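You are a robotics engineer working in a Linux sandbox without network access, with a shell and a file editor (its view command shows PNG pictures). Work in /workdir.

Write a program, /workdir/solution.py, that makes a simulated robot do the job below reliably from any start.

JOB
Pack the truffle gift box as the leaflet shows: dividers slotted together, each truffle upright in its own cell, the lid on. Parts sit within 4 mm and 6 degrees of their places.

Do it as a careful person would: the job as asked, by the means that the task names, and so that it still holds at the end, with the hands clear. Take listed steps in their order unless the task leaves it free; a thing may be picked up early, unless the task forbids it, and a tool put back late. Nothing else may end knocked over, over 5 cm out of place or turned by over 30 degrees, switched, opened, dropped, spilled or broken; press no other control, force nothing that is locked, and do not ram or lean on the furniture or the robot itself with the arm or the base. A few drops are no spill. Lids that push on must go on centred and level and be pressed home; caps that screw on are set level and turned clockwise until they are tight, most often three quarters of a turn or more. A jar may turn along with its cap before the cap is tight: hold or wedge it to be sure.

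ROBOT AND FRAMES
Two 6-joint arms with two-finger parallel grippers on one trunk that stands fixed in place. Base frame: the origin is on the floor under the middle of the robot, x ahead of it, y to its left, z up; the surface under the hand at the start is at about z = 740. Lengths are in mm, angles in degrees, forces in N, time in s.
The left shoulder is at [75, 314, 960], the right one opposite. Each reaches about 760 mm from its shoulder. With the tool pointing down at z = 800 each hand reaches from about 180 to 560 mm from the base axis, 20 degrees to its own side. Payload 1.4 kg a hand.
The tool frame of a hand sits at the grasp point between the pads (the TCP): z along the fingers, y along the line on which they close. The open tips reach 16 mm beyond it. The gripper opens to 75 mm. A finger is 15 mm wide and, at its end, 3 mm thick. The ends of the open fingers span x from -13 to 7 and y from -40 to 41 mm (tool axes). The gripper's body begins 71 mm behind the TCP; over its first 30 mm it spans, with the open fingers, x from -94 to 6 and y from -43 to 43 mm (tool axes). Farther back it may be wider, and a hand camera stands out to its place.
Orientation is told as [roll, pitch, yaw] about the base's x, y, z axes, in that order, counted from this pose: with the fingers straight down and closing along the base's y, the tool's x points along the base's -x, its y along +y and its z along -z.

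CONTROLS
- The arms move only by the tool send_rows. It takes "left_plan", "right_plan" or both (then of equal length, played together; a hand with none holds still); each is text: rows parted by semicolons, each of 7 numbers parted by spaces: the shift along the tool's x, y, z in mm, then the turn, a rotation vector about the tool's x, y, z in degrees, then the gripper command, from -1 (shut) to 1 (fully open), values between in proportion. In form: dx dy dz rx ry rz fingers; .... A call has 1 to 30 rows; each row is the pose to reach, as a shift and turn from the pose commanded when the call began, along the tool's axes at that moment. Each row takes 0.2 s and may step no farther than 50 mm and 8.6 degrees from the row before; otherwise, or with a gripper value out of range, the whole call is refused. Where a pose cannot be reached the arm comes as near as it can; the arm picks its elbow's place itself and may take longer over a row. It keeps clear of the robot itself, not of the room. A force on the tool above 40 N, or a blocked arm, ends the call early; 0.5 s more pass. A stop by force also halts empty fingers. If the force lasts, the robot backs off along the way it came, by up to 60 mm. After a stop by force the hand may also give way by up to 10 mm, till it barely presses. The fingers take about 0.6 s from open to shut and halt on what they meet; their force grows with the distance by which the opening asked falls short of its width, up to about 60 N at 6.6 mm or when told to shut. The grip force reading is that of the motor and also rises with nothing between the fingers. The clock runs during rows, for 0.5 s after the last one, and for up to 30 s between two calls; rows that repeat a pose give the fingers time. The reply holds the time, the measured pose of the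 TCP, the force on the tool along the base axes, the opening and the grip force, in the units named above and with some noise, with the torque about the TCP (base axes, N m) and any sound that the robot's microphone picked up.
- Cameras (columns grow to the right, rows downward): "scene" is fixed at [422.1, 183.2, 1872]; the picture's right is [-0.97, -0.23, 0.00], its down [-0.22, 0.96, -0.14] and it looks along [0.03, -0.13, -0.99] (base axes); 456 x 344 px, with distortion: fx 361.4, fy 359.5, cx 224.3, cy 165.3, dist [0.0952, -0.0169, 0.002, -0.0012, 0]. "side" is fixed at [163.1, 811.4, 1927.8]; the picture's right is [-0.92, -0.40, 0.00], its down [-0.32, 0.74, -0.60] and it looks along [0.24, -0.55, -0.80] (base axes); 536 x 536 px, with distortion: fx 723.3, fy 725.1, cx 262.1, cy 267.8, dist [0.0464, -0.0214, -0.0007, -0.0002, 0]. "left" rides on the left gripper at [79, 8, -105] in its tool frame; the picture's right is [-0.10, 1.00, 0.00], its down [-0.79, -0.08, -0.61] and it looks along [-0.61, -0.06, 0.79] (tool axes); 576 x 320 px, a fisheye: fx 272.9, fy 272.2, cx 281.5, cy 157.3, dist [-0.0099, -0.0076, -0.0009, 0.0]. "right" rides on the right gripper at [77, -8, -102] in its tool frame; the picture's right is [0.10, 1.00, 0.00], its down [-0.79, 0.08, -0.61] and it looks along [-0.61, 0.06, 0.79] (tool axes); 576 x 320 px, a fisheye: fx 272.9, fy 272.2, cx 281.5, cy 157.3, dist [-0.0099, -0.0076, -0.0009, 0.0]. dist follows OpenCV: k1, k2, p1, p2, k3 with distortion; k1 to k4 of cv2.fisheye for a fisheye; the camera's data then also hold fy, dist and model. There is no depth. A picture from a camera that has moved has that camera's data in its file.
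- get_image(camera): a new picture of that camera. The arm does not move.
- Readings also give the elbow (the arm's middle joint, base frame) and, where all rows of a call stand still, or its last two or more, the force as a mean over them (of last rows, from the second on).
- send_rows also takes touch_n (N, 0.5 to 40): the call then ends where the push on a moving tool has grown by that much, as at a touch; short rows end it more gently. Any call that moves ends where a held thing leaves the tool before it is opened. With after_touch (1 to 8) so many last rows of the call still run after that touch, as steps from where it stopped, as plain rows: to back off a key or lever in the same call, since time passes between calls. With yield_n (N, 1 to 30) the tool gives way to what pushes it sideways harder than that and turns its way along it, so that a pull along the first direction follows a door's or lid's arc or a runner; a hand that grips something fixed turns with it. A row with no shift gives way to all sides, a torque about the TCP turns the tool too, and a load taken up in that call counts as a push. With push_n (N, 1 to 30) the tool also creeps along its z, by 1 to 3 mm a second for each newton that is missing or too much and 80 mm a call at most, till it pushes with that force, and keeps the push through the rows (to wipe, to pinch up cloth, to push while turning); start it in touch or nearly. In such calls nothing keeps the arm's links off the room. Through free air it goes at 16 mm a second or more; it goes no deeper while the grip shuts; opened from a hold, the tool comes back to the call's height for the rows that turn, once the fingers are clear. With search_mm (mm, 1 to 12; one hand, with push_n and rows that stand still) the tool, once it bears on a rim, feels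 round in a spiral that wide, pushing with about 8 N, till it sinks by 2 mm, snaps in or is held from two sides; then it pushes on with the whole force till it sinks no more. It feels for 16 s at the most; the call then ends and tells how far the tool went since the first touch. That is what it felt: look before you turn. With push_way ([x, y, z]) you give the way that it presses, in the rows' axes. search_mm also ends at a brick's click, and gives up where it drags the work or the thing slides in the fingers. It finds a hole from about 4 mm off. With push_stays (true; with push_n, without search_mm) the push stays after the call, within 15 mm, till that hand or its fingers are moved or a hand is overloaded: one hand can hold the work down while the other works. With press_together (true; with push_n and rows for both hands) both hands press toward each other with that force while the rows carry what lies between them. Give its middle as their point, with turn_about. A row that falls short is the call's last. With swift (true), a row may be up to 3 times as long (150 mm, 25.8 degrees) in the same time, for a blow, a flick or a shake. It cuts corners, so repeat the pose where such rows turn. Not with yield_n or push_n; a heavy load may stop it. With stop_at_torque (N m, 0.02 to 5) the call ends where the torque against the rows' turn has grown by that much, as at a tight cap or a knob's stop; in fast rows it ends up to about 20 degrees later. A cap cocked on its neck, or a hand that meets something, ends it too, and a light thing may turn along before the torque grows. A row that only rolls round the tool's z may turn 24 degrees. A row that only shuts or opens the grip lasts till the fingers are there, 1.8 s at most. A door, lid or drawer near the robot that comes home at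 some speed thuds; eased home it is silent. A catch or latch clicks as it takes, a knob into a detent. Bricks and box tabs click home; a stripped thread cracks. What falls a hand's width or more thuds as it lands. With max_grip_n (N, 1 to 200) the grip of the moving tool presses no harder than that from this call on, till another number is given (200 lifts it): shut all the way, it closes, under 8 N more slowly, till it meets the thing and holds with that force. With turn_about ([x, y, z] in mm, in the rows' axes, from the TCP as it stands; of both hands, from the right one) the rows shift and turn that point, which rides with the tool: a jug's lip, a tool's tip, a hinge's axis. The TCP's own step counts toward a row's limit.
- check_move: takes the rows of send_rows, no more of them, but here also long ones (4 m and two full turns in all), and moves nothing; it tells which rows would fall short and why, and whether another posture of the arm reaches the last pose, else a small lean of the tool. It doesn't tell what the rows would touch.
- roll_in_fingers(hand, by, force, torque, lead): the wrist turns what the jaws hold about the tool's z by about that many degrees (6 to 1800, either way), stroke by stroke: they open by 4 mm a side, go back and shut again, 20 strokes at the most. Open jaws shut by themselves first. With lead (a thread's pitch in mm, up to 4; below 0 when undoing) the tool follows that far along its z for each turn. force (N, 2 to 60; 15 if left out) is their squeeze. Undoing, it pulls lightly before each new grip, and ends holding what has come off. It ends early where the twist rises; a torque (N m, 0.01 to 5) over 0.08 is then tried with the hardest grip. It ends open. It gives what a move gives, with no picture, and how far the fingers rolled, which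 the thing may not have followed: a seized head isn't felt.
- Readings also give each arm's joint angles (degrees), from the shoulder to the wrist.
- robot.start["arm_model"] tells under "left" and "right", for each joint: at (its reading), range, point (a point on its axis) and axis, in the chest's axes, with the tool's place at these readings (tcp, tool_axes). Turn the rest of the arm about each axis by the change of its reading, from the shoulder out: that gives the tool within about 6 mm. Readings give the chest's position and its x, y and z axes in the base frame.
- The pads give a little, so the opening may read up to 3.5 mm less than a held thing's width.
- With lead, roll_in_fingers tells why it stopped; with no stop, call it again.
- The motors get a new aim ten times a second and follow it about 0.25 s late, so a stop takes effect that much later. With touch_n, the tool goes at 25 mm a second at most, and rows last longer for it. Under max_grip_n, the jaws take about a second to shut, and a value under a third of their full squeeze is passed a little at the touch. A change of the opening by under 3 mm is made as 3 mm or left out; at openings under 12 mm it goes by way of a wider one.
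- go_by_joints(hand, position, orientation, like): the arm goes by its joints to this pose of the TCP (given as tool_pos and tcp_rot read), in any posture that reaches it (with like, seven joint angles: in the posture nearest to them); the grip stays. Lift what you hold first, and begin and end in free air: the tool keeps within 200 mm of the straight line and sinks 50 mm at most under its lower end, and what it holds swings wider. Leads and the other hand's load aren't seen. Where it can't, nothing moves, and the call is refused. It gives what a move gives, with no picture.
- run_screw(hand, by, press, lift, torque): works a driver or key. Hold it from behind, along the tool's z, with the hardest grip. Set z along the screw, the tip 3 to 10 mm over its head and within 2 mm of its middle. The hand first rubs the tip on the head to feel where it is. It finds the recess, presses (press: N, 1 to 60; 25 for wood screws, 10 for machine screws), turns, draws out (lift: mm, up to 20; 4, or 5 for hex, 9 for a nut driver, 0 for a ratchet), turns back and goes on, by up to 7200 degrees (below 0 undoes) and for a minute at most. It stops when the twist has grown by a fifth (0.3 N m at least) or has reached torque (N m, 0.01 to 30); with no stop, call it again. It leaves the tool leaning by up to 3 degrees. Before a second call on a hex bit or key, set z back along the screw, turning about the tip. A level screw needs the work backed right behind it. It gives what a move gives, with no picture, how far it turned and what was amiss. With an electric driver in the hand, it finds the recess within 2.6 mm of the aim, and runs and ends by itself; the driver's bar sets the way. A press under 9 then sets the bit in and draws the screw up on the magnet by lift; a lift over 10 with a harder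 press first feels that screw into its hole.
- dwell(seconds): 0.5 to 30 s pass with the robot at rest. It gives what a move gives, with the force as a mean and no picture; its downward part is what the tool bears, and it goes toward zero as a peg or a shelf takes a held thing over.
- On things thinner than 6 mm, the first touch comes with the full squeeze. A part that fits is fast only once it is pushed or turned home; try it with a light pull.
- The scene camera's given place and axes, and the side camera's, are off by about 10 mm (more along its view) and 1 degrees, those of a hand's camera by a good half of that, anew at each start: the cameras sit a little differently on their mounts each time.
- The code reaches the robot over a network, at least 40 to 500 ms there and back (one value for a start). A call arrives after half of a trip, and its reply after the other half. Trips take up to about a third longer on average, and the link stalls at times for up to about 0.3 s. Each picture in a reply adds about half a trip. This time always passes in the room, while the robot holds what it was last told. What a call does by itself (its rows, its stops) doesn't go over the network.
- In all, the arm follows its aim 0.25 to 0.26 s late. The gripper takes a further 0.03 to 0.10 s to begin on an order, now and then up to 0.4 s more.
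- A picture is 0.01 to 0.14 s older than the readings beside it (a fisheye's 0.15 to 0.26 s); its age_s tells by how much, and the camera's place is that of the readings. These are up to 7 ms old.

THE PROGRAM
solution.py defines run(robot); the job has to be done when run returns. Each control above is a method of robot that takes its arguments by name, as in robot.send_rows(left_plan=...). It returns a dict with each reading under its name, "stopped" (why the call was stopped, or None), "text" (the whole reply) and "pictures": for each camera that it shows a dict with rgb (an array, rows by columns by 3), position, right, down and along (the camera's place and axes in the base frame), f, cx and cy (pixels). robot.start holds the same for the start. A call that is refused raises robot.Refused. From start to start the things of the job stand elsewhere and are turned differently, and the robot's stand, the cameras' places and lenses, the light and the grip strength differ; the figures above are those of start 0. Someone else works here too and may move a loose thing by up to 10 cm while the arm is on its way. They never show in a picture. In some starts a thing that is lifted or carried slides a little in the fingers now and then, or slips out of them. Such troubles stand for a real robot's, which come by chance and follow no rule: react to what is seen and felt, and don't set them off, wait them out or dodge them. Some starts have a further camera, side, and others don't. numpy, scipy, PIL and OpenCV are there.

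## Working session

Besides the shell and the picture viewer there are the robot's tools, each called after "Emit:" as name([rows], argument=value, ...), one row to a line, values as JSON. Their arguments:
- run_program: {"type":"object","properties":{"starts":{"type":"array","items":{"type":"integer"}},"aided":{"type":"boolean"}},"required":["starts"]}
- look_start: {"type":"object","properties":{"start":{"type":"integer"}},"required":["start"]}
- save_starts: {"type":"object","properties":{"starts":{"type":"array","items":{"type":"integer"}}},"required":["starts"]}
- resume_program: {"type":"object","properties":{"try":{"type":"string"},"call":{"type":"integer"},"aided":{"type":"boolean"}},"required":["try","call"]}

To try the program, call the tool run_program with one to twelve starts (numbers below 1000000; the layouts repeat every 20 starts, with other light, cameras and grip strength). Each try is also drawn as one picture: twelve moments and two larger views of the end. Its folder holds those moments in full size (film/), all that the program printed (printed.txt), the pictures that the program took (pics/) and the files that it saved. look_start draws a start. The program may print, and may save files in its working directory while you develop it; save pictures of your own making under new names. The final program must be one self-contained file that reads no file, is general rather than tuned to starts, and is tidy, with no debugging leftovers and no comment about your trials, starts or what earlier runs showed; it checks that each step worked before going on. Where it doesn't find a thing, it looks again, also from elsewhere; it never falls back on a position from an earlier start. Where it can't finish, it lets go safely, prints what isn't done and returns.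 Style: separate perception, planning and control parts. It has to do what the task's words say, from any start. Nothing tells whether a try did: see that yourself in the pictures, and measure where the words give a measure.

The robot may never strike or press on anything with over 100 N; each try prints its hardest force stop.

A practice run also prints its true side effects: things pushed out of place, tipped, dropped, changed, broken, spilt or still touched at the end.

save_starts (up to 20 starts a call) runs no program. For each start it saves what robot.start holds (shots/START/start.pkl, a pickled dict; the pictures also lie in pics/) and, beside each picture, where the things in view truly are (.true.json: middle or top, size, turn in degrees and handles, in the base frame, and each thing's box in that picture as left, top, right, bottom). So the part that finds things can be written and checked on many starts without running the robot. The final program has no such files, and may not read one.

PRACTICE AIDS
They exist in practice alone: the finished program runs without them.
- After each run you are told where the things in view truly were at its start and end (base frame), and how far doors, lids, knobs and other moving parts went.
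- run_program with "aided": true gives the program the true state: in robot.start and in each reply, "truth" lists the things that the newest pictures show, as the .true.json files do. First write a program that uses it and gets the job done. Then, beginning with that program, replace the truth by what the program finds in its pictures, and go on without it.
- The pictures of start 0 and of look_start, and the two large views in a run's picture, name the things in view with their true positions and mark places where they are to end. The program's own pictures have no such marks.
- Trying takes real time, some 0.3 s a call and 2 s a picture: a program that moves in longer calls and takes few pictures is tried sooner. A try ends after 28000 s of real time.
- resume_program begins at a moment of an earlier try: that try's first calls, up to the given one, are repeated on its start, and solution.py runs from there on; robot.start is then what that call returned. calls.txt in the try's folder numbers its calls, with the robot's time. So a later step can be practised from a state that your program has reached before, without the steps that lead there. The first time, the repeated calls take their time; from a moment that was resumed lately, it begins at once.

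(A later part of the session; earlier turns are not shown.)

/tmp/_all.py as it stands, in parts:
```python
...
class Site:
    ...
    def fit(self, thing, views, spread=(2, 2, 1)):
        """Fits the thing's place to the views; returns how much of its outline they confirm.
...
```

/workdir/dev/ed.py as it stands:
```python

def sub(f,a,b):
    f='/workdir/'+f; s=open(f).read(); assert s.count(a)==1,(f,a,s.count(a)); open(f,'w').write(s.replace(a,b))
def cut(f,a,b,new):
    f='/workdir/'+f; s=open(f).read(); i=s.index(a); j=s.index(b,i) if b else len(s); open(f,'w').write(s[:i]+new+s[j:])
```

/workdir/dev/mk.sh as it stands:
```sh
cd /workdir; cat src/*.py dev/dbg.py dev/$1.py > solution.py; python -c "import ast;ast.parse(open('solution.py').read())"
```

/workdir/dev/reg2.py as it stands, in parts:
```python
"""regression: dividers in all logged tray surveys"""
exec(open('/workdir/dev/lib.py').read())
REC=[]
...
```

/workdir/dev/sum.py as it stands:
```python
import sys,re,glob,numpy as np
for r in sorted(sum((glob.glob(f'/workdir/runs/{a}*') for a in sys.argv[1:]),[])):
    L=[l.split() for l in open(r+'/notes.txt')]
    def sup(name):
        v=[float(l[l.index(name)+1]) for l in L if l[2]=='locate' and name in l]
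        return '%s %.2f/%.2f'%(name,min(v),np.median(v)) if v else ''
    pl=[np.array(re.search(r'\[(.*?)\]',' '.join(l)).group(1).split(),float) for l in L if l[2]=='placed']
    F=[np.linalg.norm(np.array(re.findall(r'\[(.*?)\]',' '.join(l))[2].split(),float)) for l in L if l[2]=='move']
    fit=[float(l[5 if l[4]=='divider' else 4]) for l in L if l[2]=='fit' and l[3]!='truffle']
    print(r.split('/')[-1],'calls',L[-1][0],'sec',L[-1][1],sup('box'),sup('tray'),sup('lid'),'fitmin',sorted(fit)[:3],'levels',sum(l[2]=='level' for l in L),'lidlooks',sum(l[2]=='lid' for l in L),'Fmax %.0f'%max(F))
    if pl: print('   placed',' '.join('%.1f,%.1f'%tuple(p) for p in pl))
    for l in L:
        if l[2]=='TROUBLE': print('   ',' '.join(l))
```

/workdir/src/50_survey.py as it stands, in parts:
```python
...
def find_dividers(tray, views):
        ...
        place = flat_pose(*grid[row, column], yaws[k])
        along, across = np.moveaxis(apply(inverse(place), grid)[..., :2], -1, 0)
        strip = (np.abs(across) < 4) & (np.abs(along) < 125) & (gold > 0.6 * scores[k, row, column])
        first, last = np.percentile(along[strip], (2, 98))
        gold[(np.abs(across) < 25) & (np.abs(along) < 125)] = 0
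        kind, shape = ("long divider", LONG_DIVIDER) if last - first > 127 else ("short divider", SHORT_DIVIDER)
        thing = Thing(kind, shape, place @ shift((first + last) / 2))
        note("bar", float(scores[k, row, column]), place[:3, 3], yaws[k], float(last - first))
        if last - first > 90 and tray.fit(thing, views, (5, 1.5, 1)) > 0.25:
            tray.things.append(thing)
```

```bash
cd /workdir; cat > /tmp/e.py <<'EOF'
import sys; sys.path.insert(0,'/workdir/dev')
from ed import *
sub('src/50_survey.py','tray.fit(thing, views, (5, 1.5, 1)) > 0.25:','scores[k, row, column] + tray.fit(thing, views, (5, 1.5, 1)) > 1:')
EOF
python /tmp/e.py; for r in 1001 1002; do echo $r; sed -n '/step put the lid/,$p' runs/035_start$r/notes.txt | grep " lid \[\| move right" | cut -c1-150 | tail -n +5; done; grep -h " inspect \| centred " runs/035_start100[1238]/notes.txt | cut -c1-150
```

```text
1001
 490 1168 move right [ 640.61 -269.72  784.36] [ 0.63  0.42  1.09  0.13 -0.29  0.11] [-7.4 -0.4  1.4] 47.90 None
 492 1173 move right [ 639.59 -270.62  782.6 ] [-0.68 -0.69 -1.25 -0.19  0.36 -0.18] [-4.3  0.4 -1.2] 22.80 None
 493 1178 move right [ 507.25 -268.64  880.36] [-3.01  1.31 -3.56 -0.12  0.87 -0.04] [ 5.  -0.3 -0.3] 22.80 None
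 496 1189 move right [405.26  18.77 831.76] [ 1.73  1.27  0.48 -0.19  0.26 -0.11] [-0.7 -0.5  1.2] 22.80 None
 497 1191 lid [ 2.17 -3.5  61.26 -0.28  0.39 -0.01] [] []
 498 1194 move right [403.16  16.57 812.47] [ 1.19  0.25 -1.06 -0.38 -0.19 -0.21] [-4.4 -4.8 -0.7] 22.80 None
 499 1195 move right [402.85  16.27 811.97] [ 0.89 -0.05 -1.56 -0.2  -0.09 -0.22] [-0.5 -0.1 -0.2] 22.80 None
 500 1197 move right [402.35  16.37 812.07] [ 0.39  0.05 -1.46 -0.2  -0.09 -0.12] [ 2.7  2.9 -1.5] 22.80 None
 501 1199 move right [402.05  16.07 812.76] [ 0.09 -0.25 -0.76 -0.12 -0.09 -0.18] [ 4.2  4.8 -3.1] 22.80 None
 502 1201 lid [-0.99 -0.05 41.4   0.04  0.17 -0.25] [] []
 503 1203 move right [401.65  15.78 812.96] [-0.3  -1.17 -1.41  0.01  0.14 -0.06] [-1.2 -1.1 -2.8] 22.80 None
 504 1205 move right [402.06  16.48 813.95] [ 0.1  -0.47 -0.41  0.01  0.04  0.04] [-0.4 -0.1 -2.4] 22.80 None
 505 1207 move right [402.35  16.38 814.45] [ 0.4  -0.57  0.09  0.01  0.04 -0.06] [ 0.  -0.2 -3.4] 22.80 None
 506 1209 move right [402.15  16.48 814.65] [ 0.2  -0.47  0.29  0.01  0.04 -0.06] [ 0.4  0.1 -3.2] 22.80 None
 507 1210 lid [-0.15 -0.35 43.46 -0.06 -0.11 -0.06] [] []
 508 1215 move right [401.96  16.77 808.15] [-0.1   0.06 11.11 -0.08 -0.08  0.02] [-4.6 -3.4 17.8] 22.80 None
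 509 1217 lid [ 0.34 -1.08 39.89 -0.02 -0.18 -0.02] [] []
 510 1223 move right [402.46  16.97 814.96] [ 0.4   0.26 -1.09 -0.17  0.02  0.08] [-0.3 -0.2 -2.9] 22.80 None
 511 1225 lid [-0.45 -0.06 43.78  0.42  0.01  0.07] [] []
 512 1227 move right [402.07  17.46 814.65] [-0.08  0.04  0.48  0.07  0.32  0.12] [ 2.8  3.8 -2.6] 22.80 None
 513 1229 move right [400.58  16.95 813.84] [-1.58 -0.46 -0.32 -0.2   0.12  0.28] [ 0.1 -0.6 -1.4] 22.80 None
 514 1231 move right [402.08  17.16 814.41] [-0.08 -0.26  0.28 -0.03 -0.08  0.07] [ 0.7  0.5 -1. ] 22.80 None
 515 1232 lid [-0.31 -0.36 43.24 -0.12  0.1   0.06] [] []
 516 1238 move right [403.6   18.57 804.56] [ 1.46  1.27  7.58  0.25 -0.44  0.08] [-1.1 -0.3 11.5] 23.20 None
 517 1240 lid [ 1.73 -1.23 35.46  3.67 -0.2   0.38] [] []
 518 1248 move right [403.2   19.16 815.67] [ 1.06  1.87 -0.32  0.16 -0.34  0.23] [ 1.9  2.  -2.8] 23.20 None
 519 1249 lid [ 0.34 -0.24 44.3   4.15  0.05  0.36] [] []
 520 1252 move right [398.98  19.72 813.72] [-0.72  0.97 -0.26  0.21  0.42  0.16] [ 2.9  2.7 -1.7] 23.20 None
 521 1254 move right [399.59  19.32 814.11] [-0.12  0.57  0.14  0.03  0.12 -0.05] [ 0.9 -1.4 -2.3] 23.20 None
 522 1256 move right [399.19  18.73 813.51] [-0.52 -0.03 -0.46  0.03  0.12 -0.05] [ 3.3  2.6 -1.2] 23.20 None
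 523 1258 move right [399.39  18.73 813.61] [-0.32 -0.03 -0.36  0.03  0.12 -0.05] [-1.6 -1.  -2.5] 23.20 None
 524 1259 lid [ 0.77  1.5  42.26  0.13  0.01 -0.03] [] []
 525 1262 move right [399.99  18.24 814.79] [ 0.16  0.28  0.47 -0.01 -0.07 -0.12] [ 3.3  3.2 -1.6] 23.20 None
 526 1264 move right [399.49  17.73 813.8 ] [-0.34 -0.22 -0.53 -0.1  -0.06 -0.08] [ 0.2  0.6 -2.2] 23.20 None
 527 1265 move right [399.59  17.83 814.  ] [-0.24 -0.12 -0.33 -0.1  -0.06 -0.08] [-0.3  0.5 -1.6] 23.20 None
 528 1267 lid [-0.08  1.62 42.21 -0.08  0.11 -0.07] [] []
 529 1272 move right [400.3   18.94 801.57] [ 0.58  1.04  3.64  0.12 -0.24 -0.03] [ 0.7 -0.5  2.5] 23.20 None
 530 1274 lid [ 1.49 -0.01 30.84 -0.16 -0.23  0.06] [] []
 531 1281 move right [401.01  17.75 798.94] [ 1.28 -0.16 11.04  0.02 -0.63 -0.19] [-3.6 -1.1 18.6] 23.20 None
 532 1285 move right [401.72  18.26 801.71] [ 1.98  0.34  2.84  0.19 -0.84 -0.18] [-0.1  2.3  0.6] 23.20 None
 533 1288 move right [401.63  19.25 802.1 ] [ 1.88  1.34  3.24  0.27 -0.94 -0.12] [-1.7 -2.7  1.2] 47.90 None
 534 1289 move right [401.43  18.45 868.61] [ 1.68  0.54 -0.26  0.1  -0.84 -0.03] [ 0.1  0.3 -1.3] 47.90 None
 535 1291 lid [ 1.57 -0.18 30.34  0.1  -0.19 -0.08] [] []
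 538 1295 move right [401.63  18.95 869.21] [ 1.04  0.77  0.47  0.14 -0.42  0.04] [ 1.4  0.9 -2.4] 47.90 None
 539 1298 move right [ 283.02 -310.31  869.21] [ 3.03 -0.33 -0.72  0.16 -0.76 -0.08] [ 2.6  0.6 -1. ] 47.90 None
1002
 559 1117 move right [ 642.53 -272.05  779.38] [-1.05  0.5  -3.92  0.08  0.09 -0.09] [ 4.4  0.5 -1.2] 47.60 None
 560 1118 move right [ 644.03 -272.25  781.49] [ 0.45  0.3  -1.82  0.09 -0.21 -0.09] [-1.3 -0.2 -1.7] 47.60 None
 561 1119 move right [ 646.63 -271.95  786.48] [ 3.05  0.6   3.18 -0.07 -0.62 -0.08] [-6.9 -0.9  0.3] 47.60 None
 563 1123 move right [ 645.83 -272.35  785.98] [ 0.73 -0.1   1.09 -0.04 -0.11 -0.04] [ 6.5 -0.3  2.3] 22.80 None
 564 1127 move right [ 515.95 -271.32  882.95] [ 0.86  0.93 -1.92  0.01  0.71  0.3 ] [ 4.7 -0.3 -1.8] 22.80 None
 567 1137 move right [412.99  12.31 833.35] [-0.36 -0.82 -0.3  -0.09  0.15 -0.15] [-2.3 -2.3  0.3] 22.80 None
 568 1139 lid [  5.58  -4.72  56.79   0.3    0.08 179.53] [] []
 569 1141 move right [417.89  17.51 819.22] [ 0.26 -0.55 -0.31 -0.08  0.13 -0.4 ] [-2.3 -2.7 -0.9] 22.80 None
 570 1142 move right [417.47  19.41 818.92] [-0.14  1.35 -0.61 -0.08  0.13 -0.1 ] [-2.5 -4.  -0.8] 22.80 None
 571 1144 move right [418.48  18.31 818.92] [ 0.86  0.25 -0.61 -0.17  0.12 -0.15] [-1.4 -1.  -1.3] 22.80 None
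 572 1145 move right [418.07  18.71 819.02] [ 0.46  0.65 -0.51 -0.17  0.12 -0.05] [ 0.9  0.8 -0.4] 22.80 None
 573 1146 lid [  0.14   0.81  42.33   0.02   0.55 179.75] [] []
 574 1148 move right [416.46  18.31 817.63] [-0.55 -0.56 -2.1   0.11  0.26 -0.01] [ 4.5  4.  -1.4] 22.80 None
 575 1149 move right [417.06  18.21 817.63] [ 0.05 -0.66 -2.1   0.11  0.16 -0.01] [-1.1 -0.2 -2.7] 22.80 None
 576 1150 move right [417.85  20.01 819.8 ] [ 0.85  1.14  0.1  -0.03 -0.35  0.1 ] [-0.6 -0.9 -1.4] 22.80 None
 577 1152 move right [416.65  19.3  820.09] [-0.35  0.44  0.4  -0.22 -0.17  0.11] [-0.3 -0.9 -1.6] 22.80 None
 578 1153 lid [  0.7    0.47  42.9   -0.58  -0.03 179.95] [] []
 579 1158 move right [417.35  19.61 808.81] [ 0.52  0.52  5.8   0.17 -0.37 -0.01] [0.1 0.6 2.7] 22.80 None
 580 1160 lid [  -0.18    0.56   32.49   -0.08   -2.66 -179.9 ] [] []
 581 1166 move right [415.95  18.8  821.8 ] [-0.88 -0.28 -0.2  -0.03  0.02  0.  ] [ 0.1  0.  -3. ] 22.80 None
 582 1167 lid [   1.08   -1.73   44.52    0.17   -3.47 -179.88] [] []
 583 1169 move right [414.14  18.2  819.76] [-2.1  -1.61 -0.66 -0.09  0.51  0.24] [ 3.3  5.6 -2.1] 22.80 None
 584 1171 move right [414.64  19.1  820.26] [-1.6  -0.71 -0.16 -0.08  0.31  0.24] [ 0.6  0.7 -2.1] 22.80 None
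 585 1172 move right [416.75  20.11 821.96] [ 0.5   0.29  1.54  0.04 -0.18 -0.01] [-1.6 -2.4 -1.4] 22.80 None
 586 1173 move right [416.75  20.2  822.06] [ 0.5   0.39  1.64  0.04 -0.18 -0.01] [-1.  -1.9 -2. ] 22.80 None
 587 1175 lid [ -0.31   1.24  44.88  -0.13  -0.26 179.9 ] [] []
 588 1176 move right [416.86  19.91 821.06] [ 1.24  0.07  0.88  0.01 -0.26 -0.14] [ 0.5  0.7 -0.7] 22.80 None
 589 1177 move right [415.95  19.31 819.76] [ 0.34 -0.53 -0.42 -0.08 -0.17 -0.09] [ 2.3  2.5 -2. ] 22.80 None
 590 1178 move right [415.45  19.8  819.85] [-0.16 -0.03 -0.32 -0.08 -0.17 -0.09] [ 2.7  2.2 -1. ] 22.80 None
 591 1180 lid [  0.41   0.08  42.51  -0.13  -0.37 179.99] [] []
 592 1184 move right [415.74  21.2  806.96] [ 0.22  1.38  3.45  0.04 -0.08  0.1 ] [1.8 1.2 4.9] 22.80 None
 593 1185 lid [  -1.41    0.61   30.73   -0.33   -0.49 -179.86] [] []
 594 1191 move right [416.76  19.4  804.72] [ 1.22 -0.42 11.25 -0.37 -0.4  -0.15] [-3.8 -1.1 20. ] 22.80 None
 595 1194 move right [417.16  20.01 807.23] [ 1.62  0.18  2.75 -0.19 -0.49 -0.05] [-0.6 -0.9  1.1] 22.80 None
 596 1196 move right [416.85  20.31 807.26] [ 1.32  0.48  2.75  0.06 -0.28  0.  ] [ 0.4  0.9 -0.7] 47.60 None
 597 1197 move right [416.05  20.5  874.65] [ 0.52  0.68  0.15 -0.04 -0.18 -0.05] [ 0.6  0.2 -1.4] 47.60 None
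 598 1198 lid [  -1.37    0.63   30.58   -0.32   -0.49 -179.82] [] []
 601 1203 move right [416.14  20.9  875.36] [ 0.36  0.74  0.78  0.08 -0.19  0.03] [-0.1 -0.1 -1.5] 47.60 None
 602 1205 move right [ 284.68 -309.58  869.21] [ 4.68  0.42 -0.8  -0.15 -0.56 -0.19] [1.6 0.9 0. ] 47.60 None
 482 1153 inspect +1.3,-1.7 +0.4,-0.8 -0.1,+0.4 -0.2,+2.1 -1.1,-0.1 +0.4,+0.8 +0.3,+0.5 +1.2,+1.7 -0.7,+0.1 +1.0,+0.2 -0.4,-0.4 +1.1,+0.5
 532 1068 inspect -0.8,-1.8 -1.6,-1.2 -1.2,-0.8 -1.2,+0.8 +1.6,-0.8 +0.8,-0.8 +0.5,-0.9 -0.2,+0.2 -0.2,+0.2 +0.3,-0.5 -0.2,+0.3 -1.0,-2.8
 547 1096 centred [-1.14 -1.93] []
 551 1104 inspect -0.9,-1.6 -1.6,-1.0 -0.9,-0.9 -0.9,+1.0 +1.6,-0.9 +0.9,-0.8 +0.5,-0.9 +0.1,+0.2 -0.3,+0.2 +0.4,-0.4 -0.1,+0.1 -0.9,-1.9
 500 1058 inspect +1.3,-0.5 +1.5,-0.8 +0.6,+0.1 +0.4,+1.0 -0.4,+0.1 +1.5,+0.4 -0.2,+0.4 +1.1,+1.6 +0.4,+0.8 +0.5,-0.9 +0.2,-0.8 +1.5,+1.0
 520 1226 inspect +0.3,-0.3 -1.5,-1.3 -0.7,-0.1 -1.5,+2.6 +1.7,-0.4 +0.0,+0.1 -0.4,-2.1 +2.5,+3.3 +0.2,+0.2 +0.0,+0.5 +0.4,-1.1 -0.8,+0.0
 536 1269 centred [-1.64  0.31] []
 547 1292 centred [ 2.74 -1.02] []
 551 1301 inspect +0.1,-0.3 -1.5,-1.2 -0.7,-0.4 -1.4,+0.2 +1.8,-0.3 +0.1,+0.1 -0.4,-2.1 +2.6,-1.1 +0.3,+0.2 +0.1,+0.5 +0.3,-1.1 -0.6,+0.1
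 563 1328 centred [ 0.85 -1.33] []
 567 1339 inspect +0.2,-0.2 -1.7,-1.3 -0.6,-0.5 -1.4,+0.2 +1.8,-0.3 +0.2,+0.1 -0.3,-2.0 +0.7,-1.3 +0.3,+0.2 +0.1,+0.5 +0.3,-1.1 -0.6,+0.0
```

```bash
cd /workdir; sh dev/mk.sh e8
```

```text
(no output)
```

Emit:
run_program(starts=[1004,1005,1006,1007,1009,1010,1011,1012,1013,1014,1016,1017])

```text
start 1004: the program did not end by itself; ended at 79 s after 51 calls; force stops 0; side effects: none; picture: runs/036_start1004/film.png
truly, at the start (base frame, mm): gift box middle [569.0, 76.0, 759.0], turned -87.0 degrees; long divider middle [658.0, 350.0, 759.0], turned -90.0 degrees; long divider middle [698.0, 350.0, 759.0], turned -90.0 degrees; short divider middle [448.0, -275.0, 759.0], turned -90.0 degrees; short divider middle [483.0, -275.0, 759.0], turned -90.0 degrees; short divider middle [518.0, -275.0, 759.0], turned -90.0 degrees; carob truffle middle [468.0, 437.0, 763.0], turned -90.0 degrees; carob truffle middle [468.0, 379.0, 763.0], turned -90.0 degrees; carob truffle middle [468.0, 321.0, 763.0], turned -90.0 degrees; carob truffle middle [468.0, 263.0, 763.0], turned -90.0 degrees; coconut truffle middle [528.0, 437.0, 763.0], turned -90.0 degrees; coconut truffle middle [528.0, 379.0, 763.0], turned -90.0 degrees; coconut truffle middle [528.0, 321.0, 763.0], turned -90.0 degrees; coconut truffle middle [528.0, 263.0, 763.0], turned -90.0 degrees; raspberry truffle middle [588.0, 437.0, 763.0], turned -90.0 degrees; raspberry truffle middle [588.0, 379.0, 763.0], turned -90.0 degrees
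truly, at the end (base frame, mm): gift box middle [417.0, 17.0, 759.0], turned -85.0 degrees; long divider middle [658.0, 350.0, 759.0], turned -90.0 degrees; long divider middle [698.0, 350.0, 759.0], turned -90.0 degrees; short divider middle [448.0, -275.0, 759.0], turned -90.0 degrees; short divider middle [483.0, -275.0, 759.0], turned -90.0 degrees; short divider middle [518.0, -275.0, 759.0], turned -90.0 degrees; carob truffle middle [468.0, 437.0, 763.0], turned -90.0 degrees; carob truffle middle [468.0, 379.0, 763.0], turned -90.0 degrees; carob truffle middle [468.0, 321.0, 763.0], turned -90.0 degrees; carob truffle middle [468.0, 263.0, 763.0], turned -90.0 degrees; coconut truffle middle [528.0, 437.0, 763.0], turned -90.0 degrees; coconut truffle middle [528.0, 379.0, 763.0], turned -90.0 degrees; coconut truffle middle [528.0, 321.0, 763.0], turned -90.0 degrees; coconut truffle middle [528.0, 263.0, 763.0], turned -90.0 degrees; raspberry truffle middle [588.0, 437.0, 763.0], turned -90.0 degrees; raspberry truffle middle [588.0, 379.0, 763.0], turned -90.0 degrees

start 1005: the program ran to its end; ended at 931 s after 519 calls; force stops 0; side effects: none; picture: runs/036_start1005/film.png
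truly, at the start (base frame, mm): gift box middle [584.0, 2.0, 759.0], turned -65.0 degrees; long divider middle [649.0, 358.0, 759.0], turned -90.0 degrees; long divider middle [689.0, 358.0, 759.0], turned -90.0 degrees; short divider middle [448.0, -275.0, 759.0], turned -90.0 degrees; short divider middle [483.0, -275.0, 759.0], turned -90.0 degrees; short divider middle [518.0, -275.0, 759.0], turned -90.0 degrees; carob truffle middle [459.0, 446.0, 763.0], turned -90.0 degrees; carob truffle middle [459.0, 388.0, 763.0], turned -90.0 degrees; carob truffle middle [458.0, 330.0, 763.0], turned -90.0 degrees; carob truffle middle [458.0, 272.0, 763.0], turned -90.0 degrees; coconut truffle middle [519.0, 445.0, 763.0], turned -90.0 degrees; coconut truffle middle [519.0, 387.0, 763.0], turned -90.0 degrees; coconut truffle middle [518.0, 329.0, 763.0], turned -90.0 degrees; coconut truffle middle [518.0, 271.0, 763.0], turned -90.0 degrees; raspberry truffle middle [579.0, 445.0, 763.0], turned -90.0 degrees; raspberry truffle middle [579.0, 387.0, 763.0], turned -90.0 degrees
truly, at the end (base frame, mm): gift box middle [404.0, 13.0, 759.0], turned -90.0 degrees; long divider middle [425.0, 14.0, 756.0], turned -90.0 degrees; long divider middle [383.0, 13.0, 756.0], turned -90.0 degrees; short divider middle [403.0, 13.0, 756.0], turned -180.0 degrees; short divider middle [404.0, -29.0, 756.0], turned -179.0 degrees; short divider middle [404.0, 56.0, 756.0], turned -179.0 degrees; carob truffle middle [363.0, 77.0, 760.0], turned -121.0 degrees; carob truffle middle [364.0, -50.0, 760.0], turned -109.0 degrees; carob truffle middle [446.0, 77.0, 760.0], turned -98.0 degrees; carob truffle middle [446.0, -49.0, 760.0], turned -82.0 degrees; coconut truffle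 middle [363.0, 34.0, 760.0], turned -115.0 degrees; coconut truffle middle [444.0, -7.0, 760.0], turned -106.0 degrees; coconut truffle middle [403.0, 75.0, 760.0], turned 171.0 degrees; coconut truffle middle [406.0, -50.0, 760.0], turned -176.0 degrees; raspberry truffle middle [363.0, -7.0, 760.0], turned -110.0 degrees; raspberry truffle middle [446.0, 36.0, 760.0], turned -104.0 degrees

start 1006: the program ran to its end; ended at 1094 s after 632 calls; force stops 0; side effects: none; picture: runs/036_start1006/film.png
truly, at the start (base frame, mm): gift box middle [566.0, -10.0, 759.0], turned -113.0 degrees; long divider middle [658.0, 350.0, 759.0], turned -90.0 degrees; long divider middle [698.0, 350.0, 759.0], turned -90.0 degrees; short divider middle [448.0, -275.0, 759.0], turned -90.0 degrees; short divider middle [483.0, -275.0, 759.0], turned -90.0 degrees; short divider middle [518.0, -275.0, 759.0], turned -90.0 degrees; carob truffle middle [468.0, 437.0, 763.0], turned -90.0 degrees; carob truffle middle [468.0, 379.0, 763.0], turned -90.0 degrees; carob truffle middle [468.0, 321.0, 763.0], turned -90.0 degrees; carob truffle middle [468.0, 263.0, 763.0], turned -90.0 degrees; coconut truffle middle [528.0, 437.0, 763.0], turned -90.0 degrees; coconut truffle middle [528.0, 379.0, 763.0], turned -90.0 degrees; coconut truffle middle [528.0, 321.0, 763.0], turned -90.0 degrees; coconut truffle middle [528.0, 263.0, 763.0], turned -90.0 degrees; raspberry truffle middle [588.0, 437.0, 763.0], turned -90.0 degrees; raspberry truffle middle [588.0, 379.0, 763.0], turned -90.0 degrees
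truly, at the end (base frame, mm): gift box middle [411.0, 10.0, 759.0], turned -88.0 degrees; long divider middle [390.0, 9.0, 756.0], turned -88.0 degrees; long divider middle [432.0, 11.0, 756.0], turned -88.0 degrees; short divider middle [411.0, 10.0, 756.0], turned -179.0 degrees; short divider middle [410.0, 53.0, 756.0], turned -177.0 degrees; short divider middle [412.0, -32.0, 756.0], turned -176.0 degrees; carob truffle middle [456.0, -51.0, 760.0], turned -119.0 degrees; carob truffle middle [450.0, 76.0, 760.0], turned -108.0 degrees; carob truffle middle [371.0, -53.0, 760.0], turned -98.0 degrees; carob truffle middle [369.0, 72.0, 760.0], turned -86.0 degrees; coconut truffle middle [453.0, -9.0, 760.0], turned -111.0 degrees; coconut truffle middle [369.0, 31.0, 760.0], turned -105.0 degrees; coconut truffle middle [413.0, -53.0, 760.0], turned 174.0 degrees; coconut truffle middle [409.0, 72.0, 760.0], turned -176.0 degrees; raspberry truffle middle [452.0, 34.0, 760.0], turned -110.0 degrees; raspberry truffle middle [370.0, -13.0, 760.0], turned -103.0 degrees

start 1007: the program ran to its end; ended at 892 s after 529 calls; force stops 0; side effects: none; picture: runs/036_start1007/film.png
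truly, at the start (base frame, mm): gift box middle [568.0, -18.0, 759.0], turned -79.0 degrees; long divider middle [658.0, 350.0, 759.0], turned -90.0 degrees; long divider middle [698.0, 350.0, 759.0], turned -90.0 degrees; short divider middle [448.0, -275.0, 759.0], turned -90.0 degrees; short divider middle [483.0, -275.0, 759.0], turned -90.0 degrees; short divider middle [518.0, -275.0, 759.0], turned -90.0 degrees; carob truffle middle [468.0, 437.0, 763.0], turned -90.0 degrees; carob truffle middle [468.0, 379.0, 763.0], turned -90.0 degrees; carob truffle middle [468.0, 321.0, 763.0], turned -90.0 degrees; carob truffle middle [468.0, 263.0, 763.0], turned -90.0 degrees; coconut truffle middle [528.0, 437.0, 763.0], turned -90.0 degrees; coconut truffle middle [528.0, 379.0, 763.0], turned -90.0 degrees; coconut truffle middle [528.0, 321.0, 763.0], turned -90.0 degrees; coconut truffle middle [528.0, 263.0, 763.0], turned -90.0 degrees; raspberry truffle middle [588.0, 437.0, 763.0], turned -90.0 degrees; raspberry truffle middle [588.0, 379.0, 763.0], turned -90.0 degrees
truly, at the end (base frame, mm): gift box middle [404.0, 17.0, 759.0], turned -88.0 degrees; long divider middle [425.0, 18.0, 756.0], turned -88.0 degrees; long divider middle [382.0, 17.0, 756.0], turned -88.0 degrees; short divider middle [404.0, 17.0, 756.0], turned -179.0 degrees; short divider middle [405.0, -25.0, 756.0], turned -180.0 degrees; short divider middle [402.0, 60.0, 756.0], turned -179.0 degrees; carob truffle middle [360.0, 80.0, 760.0], turned -117.0 degrees; carob truffle middle [365.0, -47.0, 760.0], turned -106.0 degrees; carob truffle middle [443.0, 82.0, 760.0], turned -95.0 degrees; carob truffle middle [448.0, -45.0, 760.0], turned -85.0 degrees; coconut truffle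 middle [362.0, 37.0, 760.0], turned -111.0 degrees; coconut truffle middle [447.0, -3.0, 760.0], turned -103.0 degrees; coconut truffle middle [402.0, 79.0, 760.0], turned 176.0 degrees; coconut truffle middle [405.0, -45.0, 760.0], turned -174.0 degrees; raspberry truffle middle [362.0, -5.0, 760.0], turned -108.0 degrees; raspberry truffle middle [445.0, 40.0, 760.0], turned -103.0 degrees

start 1009: the program ran to its end; ended at 889 s after 530 calls; force stops 0; side effects: none; picture: runs/036_start1009/film.png
truly, at the start (base frame, mm): gift box middle [569.0, 27.0, 759.0], turned -61.0 degrees; long divider middle [658.0, 350.0, 759.0], turned -90.0 degrees; long divider middle [698.0, 350.0, 759.0], turned -90.0 degrees; short divider middle [448.0, -275.0, 759.0], turned -90.0 degrees; short divider middle [483.0, -275.0, 759.0], turned -90.0 degrees; short divider middle [518.0, -275.0, 759.0], turned -90.0 degrees; carob truffle middle [468.0, 437.0, 763.0], turned -90.0 degrees; carob truffle middle [468.0, 379.0, 763.0], turned -90.0 degrees; carob truffle middle [468.0, 321.0, 763.0], turned -90.0 degrees; carob truffle middle [468.0, 263.0, 763.0], turned -90.0 degrees; coconut truffle middle [528.0, 437.0, 763.0], turned -90.0 degrees; coconut truffle middle [528.0, 379.0, 763.0], turned -90.0 degrees; coconut truffle middle [528.0, 321.0, 763.0], turned -90.0 degrees; coconut truffle middle [528.0, 263.0, 763.0], turned -90.0 degrees; raspberry truffle middle [588.0, 437.0, 763.0], turned -90.0 degrees; raspberry truffle middle [588.0, 379.0, 763.0], turned -90.0 degrees
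truly, at the end (base frame, mm): gift box middle [411.0, 25.0, 759.0], turned -87.0 degrees; long divider middle [432.0, 26.0, 756.0], turned -87.0 degrees; long divider middle [390.0, 24.0, 756.0], turned -87.0 degrees; short divider middle [411.0, 25.0, 756.0], turned -177.0 degrees; short divider middle [413.0, -17.0, 756.0], turned -178.0 degrees; short divider middle [409.0, 67.0, 756.0], turned -178.0 degrees; carob truffle middle [368.0, 87.0, 760.0], turned -113.0 degrees; carob truffle middle [372.0, -39.0, 760.0], turned -103.0 degrees; carob truffle middle [450.0, 91.0, 760.0], turned -91.0 degrees; carob truffle middle [456.0, -36.0, 760.0], turned -79.0 degrees; coconut truffle middle [405.0, 434.0, 763.0], turned -91.0 degrees; coconut truffle middle [452.0, 7.0, 760.0], turned -100.0 degrees; coconut truffle middle [409.0, 86.0, 760.0], turned 179.0 degrees; coconut truffle middle [415.0, -38.0, 760.0], turned -171.0 degrees; raspberry truffle middle [465.0, 433.0, 763.0], turned -91.0 degrees; raspberry truffle middle [463.0, 375.0, 763.0], turned -91.0 degrees
Trouble (place a coconut truffle): can't find a coconut
Trouble (place a coconut truffle): can't find a coconut
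Trouble (place a coconut truffle): can't find a coconut
Trouble (place a coconut truffle): can't find a coconut
Trouble (place a coconut truffle): can't find a coconut
Not done from place a coconut truffle 9

start 1010: the program ran to its end; ended at 891 s after 550 calls; force stops 0; side effects: none; picture: runs/036_start1010/film.png
truly, at the start (base frame, mm): gift box middle [564.0, 57.0, 759.0], turned -99.0 degrees; long divider middle [658.0, 350.0, 759.0], turned -90.0 degrees; long divider middle [698.0, 350.0, 759.0], turned -90.0 degrees; short divider middle [448.0, -275.0, 759.0], turned -90.0 degrees; short divider middle [483.0, -275.0, 759.0], turned -90.0 degrees; short divider middle [518.0, -275.0, 759.0], turned -90.0 degrees; carob truffle middle [468.0, 437.0, 763.0], turned -90.0 degrees; carob truffle middle [468.0, 379.0, 763.0], turned -90.0 degrees; carob truffle middle [468.0, 321.0, 763.0], turned -90.0 degrees; carob truffle middle [468.0, 263.0, 763.0], turned -90.0 degrees; coconut truffle middle [528.0, 437.0, 763.0], turned -90.0 degrees; coconut truffle middle [528.0, 379.0, 763.0], turned -90.0 degrees; coconut truffle middle [528.0, 321.0, 763.0], turned -90.0 degrees; coconut truffle middle [528.0, 263.0, 763.0], turned -90.0 degrees; raspberry truffle middle [588.0, 437.0, 763.0], turned -90.0 degrees; raspberry truffle middle [588.0, 379.0, 763.0], turned -90.0 degrees
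truly, at the end (base frame, mm): gift box middle [410.0, 15.0, 759.0], turned -91.0 degrees; long divider middle [389.0, 14.0, 756.0], turned -91.0 degrees; long divider middle [431.0, 14.0, 756.0], turned -91.0 degrees; short divider middle [410.0, 14.0, 756.0], turned 179.0 degrees; short divider middle [410.0, 56.0, 756.0], turned -179.0 degrees; short divider middle [409.0, -28.0, 756.0], turned 180.0 degrees; carob truffle middle [451.0, -50.0, 760.0], turned -115.0 degrees; carob truffle middle [453.0, 78.0, 760.0], turned -105.0 degrees; carob truffle middle [368.0, -47.0, 760.0], turned -95.0 degrees; carob truffle middle [369.0, 78.0, 760.0], turned -86.0 degrees; coconut truffle middle [454.0, -7.0, 760.0], turned -113.0 degrees; coconut truffle middle [369.0, 36.0, 760.0], turned -105.0 degrees; coconut truffle middle [409.0, -48.0, 760.0], turned 175.0 degrees; coconut truffle middle [412.0, 77.0, 760.0], turned -167.0 degrees; raspberry truffle middle [452.0, 35.0, 760.0], turned -107.0 degrees; raspberry truffle middle [368.0, -7.0, 760.0], turned -105.0 degrees

start 1011: the program ran to its end; ended at 964 s after 543 calls; force stops 0; side effects: none; picture: runs/036_start1011/film.png
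truly, at the start (base frame, mm): gift box middle [564.0, -16.0, 759.0], turned -63.0 degrees; long divider middle [658.0, 350.0, 759.0], turned -90.0 degrees; long divider middle [698.0, 350.0, 759.0], turned -90.0 degrees; short divider middle [448.0, -275.0, 759.0], turned -90.0 degrees; short divider middle [483.0, -275.0, 759.0], turned -90.0 degrees; short divider middle [518.0, -275.0, 759.0], turned -90.0 degrees; carob truffle middle [468.0, 437.0, 763.0], turned -90.0 degrees; carob truffle middle [468.0, 379.0, 763.0], turned -90.0 degrees; carob truffle middle [468.0, 321.0, 763.0], turned -90.0 degrees; carob truffle middle [468.0, 263.0, 763.0], turned -90.0 degrees; coconut truffle middle [528.0, 437.0, 763.0], turned -90.0 degrees; coconut truffle middle [528.0, 379.0, 763.0], turned -90.0 degrees; coconut truffle middle [528.0, 321.0, 763.0], turned -90.0 degrees; coconut truffle middle [528.0, 263.0, 763.0], turned -90.0 degrees; raspberry truffle middle [588.0, 437.0, 763.0], turned -90.0 degrees; raspberry truffle middle [588.0, 379.0, 763.0], turned -90.0 degrees
truly, at the end (base frame, mm): gift box middle [409.0, 19.0, 759.0], turned -88.0 degrees; long divider middle [430.0, 20.0, 756.0], turned -88.0 degrees; long divider middle [388.0, 18.0, 756.0], turned -88.0 degrees; short divider middle [409.0, 19.0, 756.0], turned -179.0 degrees; short divider middle [411.0, -23.0, 756.0], turned -177.0 degrees; short divider middle [407.0, 61.0, 756.0], turned -177.0 degrees; carob truffle middle [365.0, 81.0, 760.0], turned -116.0 degrees; carob truffle middle [371.0, -46.0, 760.0], turned -105.0 degrees; carob truffle middle [449.0, 85.0, 760.0], turned -93.0 degrees; carob truffle middle [454.0, -43.0, 760.0], turned -81.0 degrees; coconut truffle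 middle [367.0, 38.0, 760.0], turned -110.0 degrees; coconut truffle middle [451.0, -1.0, 760.0], turned -103.0 degrees; coconut truffle middle [407.0, 81.0, 760.0], turned 177.0 degrees; coconut truffle middle [411.0, -44.0, 760.0], turned -172.0 degrees; raspberry truffle middle [366.0, -4.0, 760.0], turned -107.0 degrees; raspberry truffle middle [450.0, 42.0, 760.0], turned -101.0 degrees

start 1012: the program ran to its end; ended at 926 s after 571 calls; force stops 0; side effects: none; picture: runs/036_start1012/film.png
truly, at the start (base frame, mm): gift box middle [570.0, 30.0, 759.0], turned -72.0 degrees; long divider middle [658.0, 350.0, 759.0], turned -90.0 degrees; long divider middle [698.0, 350.0, 759.0], turned -90.0 degrees; short divider middle [448.0, -275.0, 759.0], turned -90.0 degrees; short divider middle [483.0, -275.0, 759.0], turned -90.0 degrees; short divider middle [518.0, -275.0, 759.0], turned -90.0 degrees; carob truffle middle [468.0, 437.0, 763.0], turned -90.0 degrees; carob truffle middle [468.0, 379.0, 763.0], turned -90.0 degrees; carob truffle middle [468.0, 321.0, 763.0], turned -90.0 degrees; carob truffle middle [468.0, 263.0, 763.0], turned -90.0 degrees; coconut truffle middle [528.0, 437.0, 763.0], turned -90.0 degrees; coconut truffle middle [528.0, 379.0, 763.0], turned -90.0 degrees; coconut truffle middle [528.0, 321.0, 763.0], turned -90.0 degrees; coconut truffle middle [528.0, 263.0, 763.0], turned -90.0 degrees; raspberry truffle middle [588.0, 437.0, 763.0], turned -90.0 degrees; raspberry truffle middle [588.0, 379.0, 763.0], turned -90.0 degrees
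truly, at the end (base frame, mm): gift box middle [411.0, 16.0, 759.0], turned -88.0 degrees; long divider middle [431.0, 17.0, 756.0], turned -88.0 degrees; long divider middle [390.0, 15.0, 756.0], turned -88.0 degrees; short divider middle [411.0, 16.0, 756.0], turned -177.0 degrees; short divider middle [413.0, -26.0, 756.0], turned -178.0 degrees; short divider middle [409.0, 59.0, 756.0], turned -178.0 degrees; carob truffle middle [368.0, 78.0, 760.0], turned -117.0 degrees; carob truffle middle [371.0, -49.0, 760.0], turned -103.0 degrees; carob truffle middle [449.0, 81.0, 760.0], turned -94.0 degrees; carob truffle middle [457.0, -46.0, 760.0], turned -78.0 degrees; coconut truffle middle [368.0, 36.0, 760.0], turned -111.0 degrees; coconut truffle middle [452.0, -1.0, 760.0], turned -103.0 degrees; coconut truffle middle [409.0, 80.0, 760.0], turned 176.0 degrees; coconut truffle middle [413.0, -45.0, 760.0], turned -173.0 degrees; raspberry truffle middle [369.0, -7.0, 760.0], turned -107.0 degrees; raspberry truffle middle [451.0, 39.0, 760.0], turned -101.0 degrees

start 1013: the program ran to its end; ended at 945 s after 640 calls; force stops 0; side effects: none; picture: runs/036_start1013/film.png
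truly, at the start (base frame, mm): gift box middle [558.0, 17.0, 759.0], turned -55.0 degrees; long divider middle [658.0, 350.0, 759.0], turned -90.0 degrees; long divider middle [698.0, 350.0, 759.0], turned -90.0 degrees; short divider middle [448.0, -275.0, 759.0], turned -90.0 degrees; short divider middle [483.0, -275.0, 759.0], turned -90.0 degrees; short divider middle [518.0, -275.0, 759.0], turned -90.0 degrees; carob truffle middle [468.0, 437.0, 763.0], turned -90.0 degrees; carob truffle middle [468.0, 379.0, 763.0], turned -90.0 degrees; carob truffle middle [468.0, 321.0, 763.0], turned -90.0 degrees; carob truffle middle [468.0, 263.0, 763.0], turned -90.0 degrees; coconut truffle middle [528.0, 437.0, 763.0], turned -90.0 degrees; coconut truffle middle [528.0, 379.0, 763.0], turned -90.0 degrees; coconut truffle middle [528.0, 321.0, 763.0], turned -90.0 degrees; coconut truffle middle [528.0, 263.0, 763.0], turned -90.0 degrees; raspberry truffle middle [588.0, 437.0, 763.0], turned -90.0 degrees; raspberry truffle middle [588.0, 379.0, 763.0], turned -90.0 degrees
truly, at the end (base frame, mm): gift box middle [417.0, 21.0, 759.0], turned -88.0 degrees; long divider middle [438.0, 22.0, 756.0], turned -88.0 degrees; long divider middle [396.0, 21.0, 756.0], turned -88.0 degrees; short divider middle [417.0, 21.0, 756.0], turned -179.0 degrees; short divider middle [418.0, -21.0, 756.0], turned -179.0 degrees; short divider middle [416.0, 64.0, 756.0], turned -178.0 degrees; carob truffle middle [373.0, 84.0, 760.0], turned -116.0 degrees; carob truffle middle [376.0, -42.0, 760.0], turned -103.0 degrees; carob truffle middle [458.0, 86.0, 760.0], turned -103.0 degrees; carob truffle middle [460.0, -41.0, 760.0], turned -83.0 degrees; coconut truffle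 middle [375.0, 41.0, 760.0], turned -88.0 degrees; coconut truffle middle [460.0, 2.0, 760.0], turned -103.0 degrees; coconut truffle middle [415.0, 83.0, 760.0], turned 176.0 degrees; coconut truffle middle [419.0, -42.0, 760.0], turned -170.0 degrees; raspberry truffle middle [375.0, 0.0, 760.0], turned -108.0 degrees; raspberry truffle middle [459.0, 43.0, 760.0], turned -102.0 degrees

start 1014: the program ran to its end; ended at 965 s after 557 calls; force stops 0; side effects: none; picture: runs/036_start1014/film.png
truly, at the start (base frame, mm): gift box middle [556.0, 30.0, 759.0], turned -98.0 degrees; long divider middle [658.0, 350.0, 759.0], turned -90.0 degrees; long divider middle [698.0, 350.0, 759.0], turned -90.0 degrees; short divider middle [448.0, -275.0, 759.0], turned -90.0 degrees; short divider middle [483.0, -275.0, 759.0], turned -90.0 degrees; short divider middle [518.0, -275.0, 759.0], turned -90.0 degrees; carob truffle middle [468.0, 437.0, 763.0], turned -90.0 degrees; carob truffle middle [468.0, 379.0, 763.0], turned -90.0 degrees; carob truffle middle [468.0, 321.0, 763.0], turned -90.0 degrees; carob truffle middle [468.0, 263.0, 763.0], turned -90.0 degrees; coconut truffle middle [528.0, 437.0, 763.0], turned -90.0 degrees; coconut truffle middle [528.0, 379.0, 763.0], turned -90.0 degrees; coconut truffle middle [528.0, 321.0, 763.0], turned -90.0 degrees; coconut truffle middle [528.0, 263.0, 763.0], turned -90.0 degrees; raspberry truffle middle [588.0, 437.0, 763.0], turned -90.0 degrees; raspberry truffle middle [588.0, 379.0, 763.0], turned -90.0 degrees
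truly, at the end (base frame, mm): gift box middle [409.0, 12.0, 759.0], turned -87.0 degrees; long divider middle [388.0, 12.0, 756.0], turned -87.0 degrees; long divider middle [430.0, 14.0, 756.0], turned -87.0 degrees; short divider middle [409.0, 13.0, 756.0], turned -178.0 degrees; short divider middle [407.0, 55.0, 756.0], turned -176.0 degrees; short divider middle [411.0, -29.0, 756.0], turned -176.0 degrees; carob truffle middle [454.0, -49.0, 760.0], turned -115.0 degrees; carob truffle middle [447.0, 79.0, 760.0], turned -105.0 degrees; carob truffle middle [371.0, -52.0, 760.0], turned -95.0 degrees; carob truffle middle [364.0, 74.0, 760.0], turned -84.0 degrees; coconut truffle middle [452.0, -6.0, 760.0], turned -111.0 degrees; coconut truffle middle [366.0, 32.0, 760.0], turned -102.0 degrees; coconut truffle middle [412.0, -49.0, 760.0], turned 179.0 degrees; coconut truffle middle [405.0, 75.0, 760.0], turned -173.0 degrees; raspberry truffle middle [448.0, 36.0, 760.0], turned -103.0 degrees; raspberry truffle middle [369.0, -9.0, 760.0], turned -101.0 degrees

start 1016: the program ran to its end; ended at 1156 s after 597 calls; force stops 0; side effects: none; picture: runs/036_start1016/film.png
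truly, at the start (base frame, mm): gift box middle [552.0, -4.0, 759.0], turned -70.0 degrees; long divider middle [658.0, 350.0, 759.0], turned -90.0 degrees; long divider middle [698.0, 350.0, 759.0], turned -90.0 degrees; short divider middle [448.0, -275.0, 759.0], turned -90.0 degrees; short divider middle [483.0, -275.0, 759.0], turned -90.0 degrees; short divider middle [518.0, -275.0, 759.0], turned -90.0 degrees; carob truffle middle [468.0, 437.0, 763.0], turned -90.0 degrees; carob truffle middle [468.0, 379.0, 763.0], turned -90.0 degrees; carob truffle middle [468.0, 321.0, 763.0], turned -90.0 degrees; carob truffle middle [468.0, 263.0, 763.0], turned -90.0 degrees; coconut truffle middle [528.0, 437.0, 763.0], turned -90.0 degrees; coconut truffle middle [528.0, 379.0, 763.0], turned -90.0 degrees; coconut truffle middle [528.0, 321.0, 763.0], turned -90.0 degrees; coconut truffle middle [528.0, 263.0, 763.0], turned -90.0 degrees; raspberry truffle middle [588.0, 437.0, 763.0], turned -90.0 degrees; raspberry truffle middle [588.0, 379.0, 763.0], turned -90.0 degrees
truly, at the end (base frame, mm): gift box middle [409.0, 17.0, 759.0], turned -88.0 degrees; long divider middle [430.0, 18.0, 756.0], turned -88.0 degrees; long divider middle [388.0, 16.0, 756.0], turned -88.0 degrees; short divider middle [409.0, 17.0, 756.0], turned -178.0 degrees; short divider middle [410.0, -26.0, 756.0], turned -176.0 degrees; short divider middle [407.0, 59.0, 756.0], turned -176.0 degrees; carob truffle middle [367.0, 79.0, 760.0], turned -117.0 degrees; carob truffle middle [369.0, -48.0, 760.0], turned -105.0 degrees; carob truffle middle [449.0, 82.0, 760.0], turned -95.0 degrees; carob truffle middle [452.0, -44.0, 760.0], turned -81.0 degrees; coconut truffle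 middle [366.0, 37.0, 760.0], turned -111.0 degrees; coconut truffle middle [451.0, -2.0, 760.0], turned -103.0 degrees; coconut truffle middle [406.0, 79.0, 760.0], turned 177.0 degrees; coconut truffle middle [411.0, -46.0, 760.0], turned -172.0 degrees; raspberry truffle middle [367.0, -6.0, 760.0], turned -107.0 degrees; raspberry truffle middle [451.0, 41.0, 760.0], turned -103.0 degrees
Trouble (calibrate the right arm): the looks at the box don't agree

start 1017: the program ran to its end; ended at 868 s after 557 calls; force stops 0; side effects: none; picture: runs/036_start1017/film.png
truly, at the start (base frame, mm): gift box middle [552.0, -11.0, 759.0], turned -89.0 degrees; long divider middle [658.0, 350.0, 759.0], turned -90.0 degrees; long divider middle [698.0, 350.0, 759.0], turned -90.0 degrees; short divider middle [448.0, -275.0, 759.0], turned -90.0 degrees; short divider middle [483.0, -275.0, 759.0], turned -90.0 degrees; short divider middle [518.0, -275.0, 759.0], turned -90.0 degrees; carob truffle middle [468.0, 437.0, 763.0], turned -90.0 degrees; carob truffle middle [468.0, 379.0, 763.0], turned -90.0 degrees; carob truffle middle [468.0, 321.0, 763.0], turned -90.0 degrees; carob truffle middle [468.0, 263.0, 763.0], turned -90.0 degrees; coconut truffle middle [528.0, 437.0, 763.0], turned -90.0 degrees; coconut truffle middle [528.0, 379.0, 763.0], turned -90.0 degrees; coconut truffle middle [528.0, 321.0, 763.0], turned -90.0 degrees; coconut truffle middle [528.0, 263.0, 763.0], turned -90.0 degrees; raspberry truffle middle [588.0, 437.0, 763.0], turned -90.0 degrees; raspberry truffle middle [588.0, 379.0, 763.0], turned -90.0 degrees
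truly, at the end (base frame, mm): gift box middle [406.0, 13.0, 759.0], turned -89.0 degrees; long divider middle [427.0, 13.0, 756.0], turned -89.0 degrees; long divider middle [385.0, 13.0, 756.0], turned -89.0 degrees; short divider middle [405.0, 12.0, 756.0], turned -179.0 degrees; short divider middle [407.0, -30.0, 756.0], turned -180.0 degrees; short divider middle [405.0, 56.0, 756.0], turned -179.0 degrees; carob truffle middle [365.0, 76.0, 760.0], turned -120.0 degrees; carob truffle middle [365.0, -50.0, 760.0], turned -107.0 degrees; carob truffle middle [446.0, 78.0, 760.0], turned -96.0 degrees; carob truffle middle [448.0, -50.0, 760.0], turned -83.0 degrees; coconut truffle middle [365.0, 33.0, 760.0], turned -114.0 degrees; coconut truffle middle [448.0, -7.0, 760.0], turned -105.0 degrees; coconut truffle middle [404.0, 76.0, 760.0], turned 174.0 degrees; coconut truffle middle [407.0, -50.0, 760.0], turned -175.0 degrees; raspberry truffle middle [364.0, -8.0, 760.0], turned -110.0 degrees; raspberry truffle middle [447.0, 35.0, 760.0], turned -104.0 degrees
```

```bash
cd /workdir; cat runs/036_start1004/printed.txt | tail -20 | cut -c1-200; tail -4 runs/036_start1004/calls.txt | cut -c1-200; tail -5 runs/036_start1004/notes.txt | cut -c1-250; ls -la runs/036_start1004/log.pkl; echo; python dev/sum.py 036 | grep -v placed | cut -c1-200
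```

```text
48 75.1 s send_rows
49 75.2 s get_image
50 78.3 s send_rows
51 78.5 s get_image
  51  122 fit carob 0.51 [0.09 0.01 0.   0.  ]
  51  122 fit carob 0.58 [-0.08  0.04  0.    0.  ]
  51  122 fit carob 0.57 [-0.08 -0.04  0.    0.  ]
  51  122 fit carob 0.66 [-0.08 -0.15  0.    0.  ]
  51  122 fit carob 0.66 [-0.04 -0.05  0.   -0.  ]

036_start1004 calls 51 sec 122 box 0.82/0.89 tray 0.91/0.97  fitmin [0.51, 0.51, 0.52] levels 0 lidlooks 0 Fmax 8
036_start1005 calls 519 sec 1428 box 0.72/0.84 tray 0.85/0.94 lid 0.93/0.96 fitmin [0.22, 0.24, 0.25] levels 5 lidlooks 5 Fmax 21
036_start1006 calls 632 sec 1689 box 0.66/0.85 tray 0.83/0.91 lid 0.95/0.95 fitmin [0.19, 0.2, 0.2] levels 6 lidlooks 7 Fmax 19
036_start1007 calls 529 sec 1357 box 0.68/0.85 tray 0.78/0.96 lid 0.88/0.92 fitmin [0.16, 0.21, 0.21] levels 5 lidlooks 6 Fmax 19
036_start1009 calls 530 sec 1381 box 0.64/0.82 tray 0.59/0.84  fitmin [0.33, 0.34, 0.34] levels 5 lidlooks 0 Fmax 12
    418 1058 TROUBLE place a coconut truffle can't find a coconut
    445 1138 TROUBLE place a coconut truffle can't find a coconut
    472 1214 TROUBLE place a coconut truffle can't find a coconut
    500 1297 TROUBLE place a coconut truffle can't find a coconut
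    527 1376 TROUBLE place a coconut truffle can't find a coconut
036_start1010 calls 550 sec 1367 box 0.71/0.85 tray 0.85/0.98 lid 0.88/0.92 fitmin [0.25, 0.26, 0.26] levels 5 lidlooks 4 Fmax 20
036_start1011 calls 543 sec 1439 box 0.67/0.86 tray 0.79/0.98 lid 0.94/0.95 fitmin [0.2, 0.42, 0.45] levels 5 lidlooks 6 Fmax 19
036_start1012 calls 571 sec 1432 box 0.49/0.81 tray 0.85/0.98 lid 0.88/0.90 fitmin [0.1, 0.38, 0.42] levels 5 lidlooks 5 Fmax 21
036_start1013 calls 640 sec 1497 box 0.68/0.85 tray 0.85/0.95 lid 0.94/0.94 fitmin [0.23, 0.24, 0.25] levels 5 lidlooks 13 Fmax 23
036_start1014 calls 557 sec 1518 box 0.61/0.79 tray 0.75/0.97 lid 0.91/0.92 fitmin [0.19, 0.19, 0.2] levels 5 lidlooks 7 Fmax 18
036_start1016 calls 597 sec 1644 box 0.68/0.85 tray 0.78/0.98 lid 0.94/0.95 fitmin [0.21, 0.31, 0.35] levels 5 lidlooks 6 Fmax 20
    42 95 TROUBLE calibrate the right arm the looks at the box don't agree
036_start1017 calls 557 sec 1332 box 0.68/0.84 tray 0.77/0.98 lid 0.92/0.93 fitmin [0.25, 0.25, 0.27] levels 5 lidlooks 6 Fmax 20ls: cannot access 'runs/036_start1004/log.pkl': No such file or directory
```

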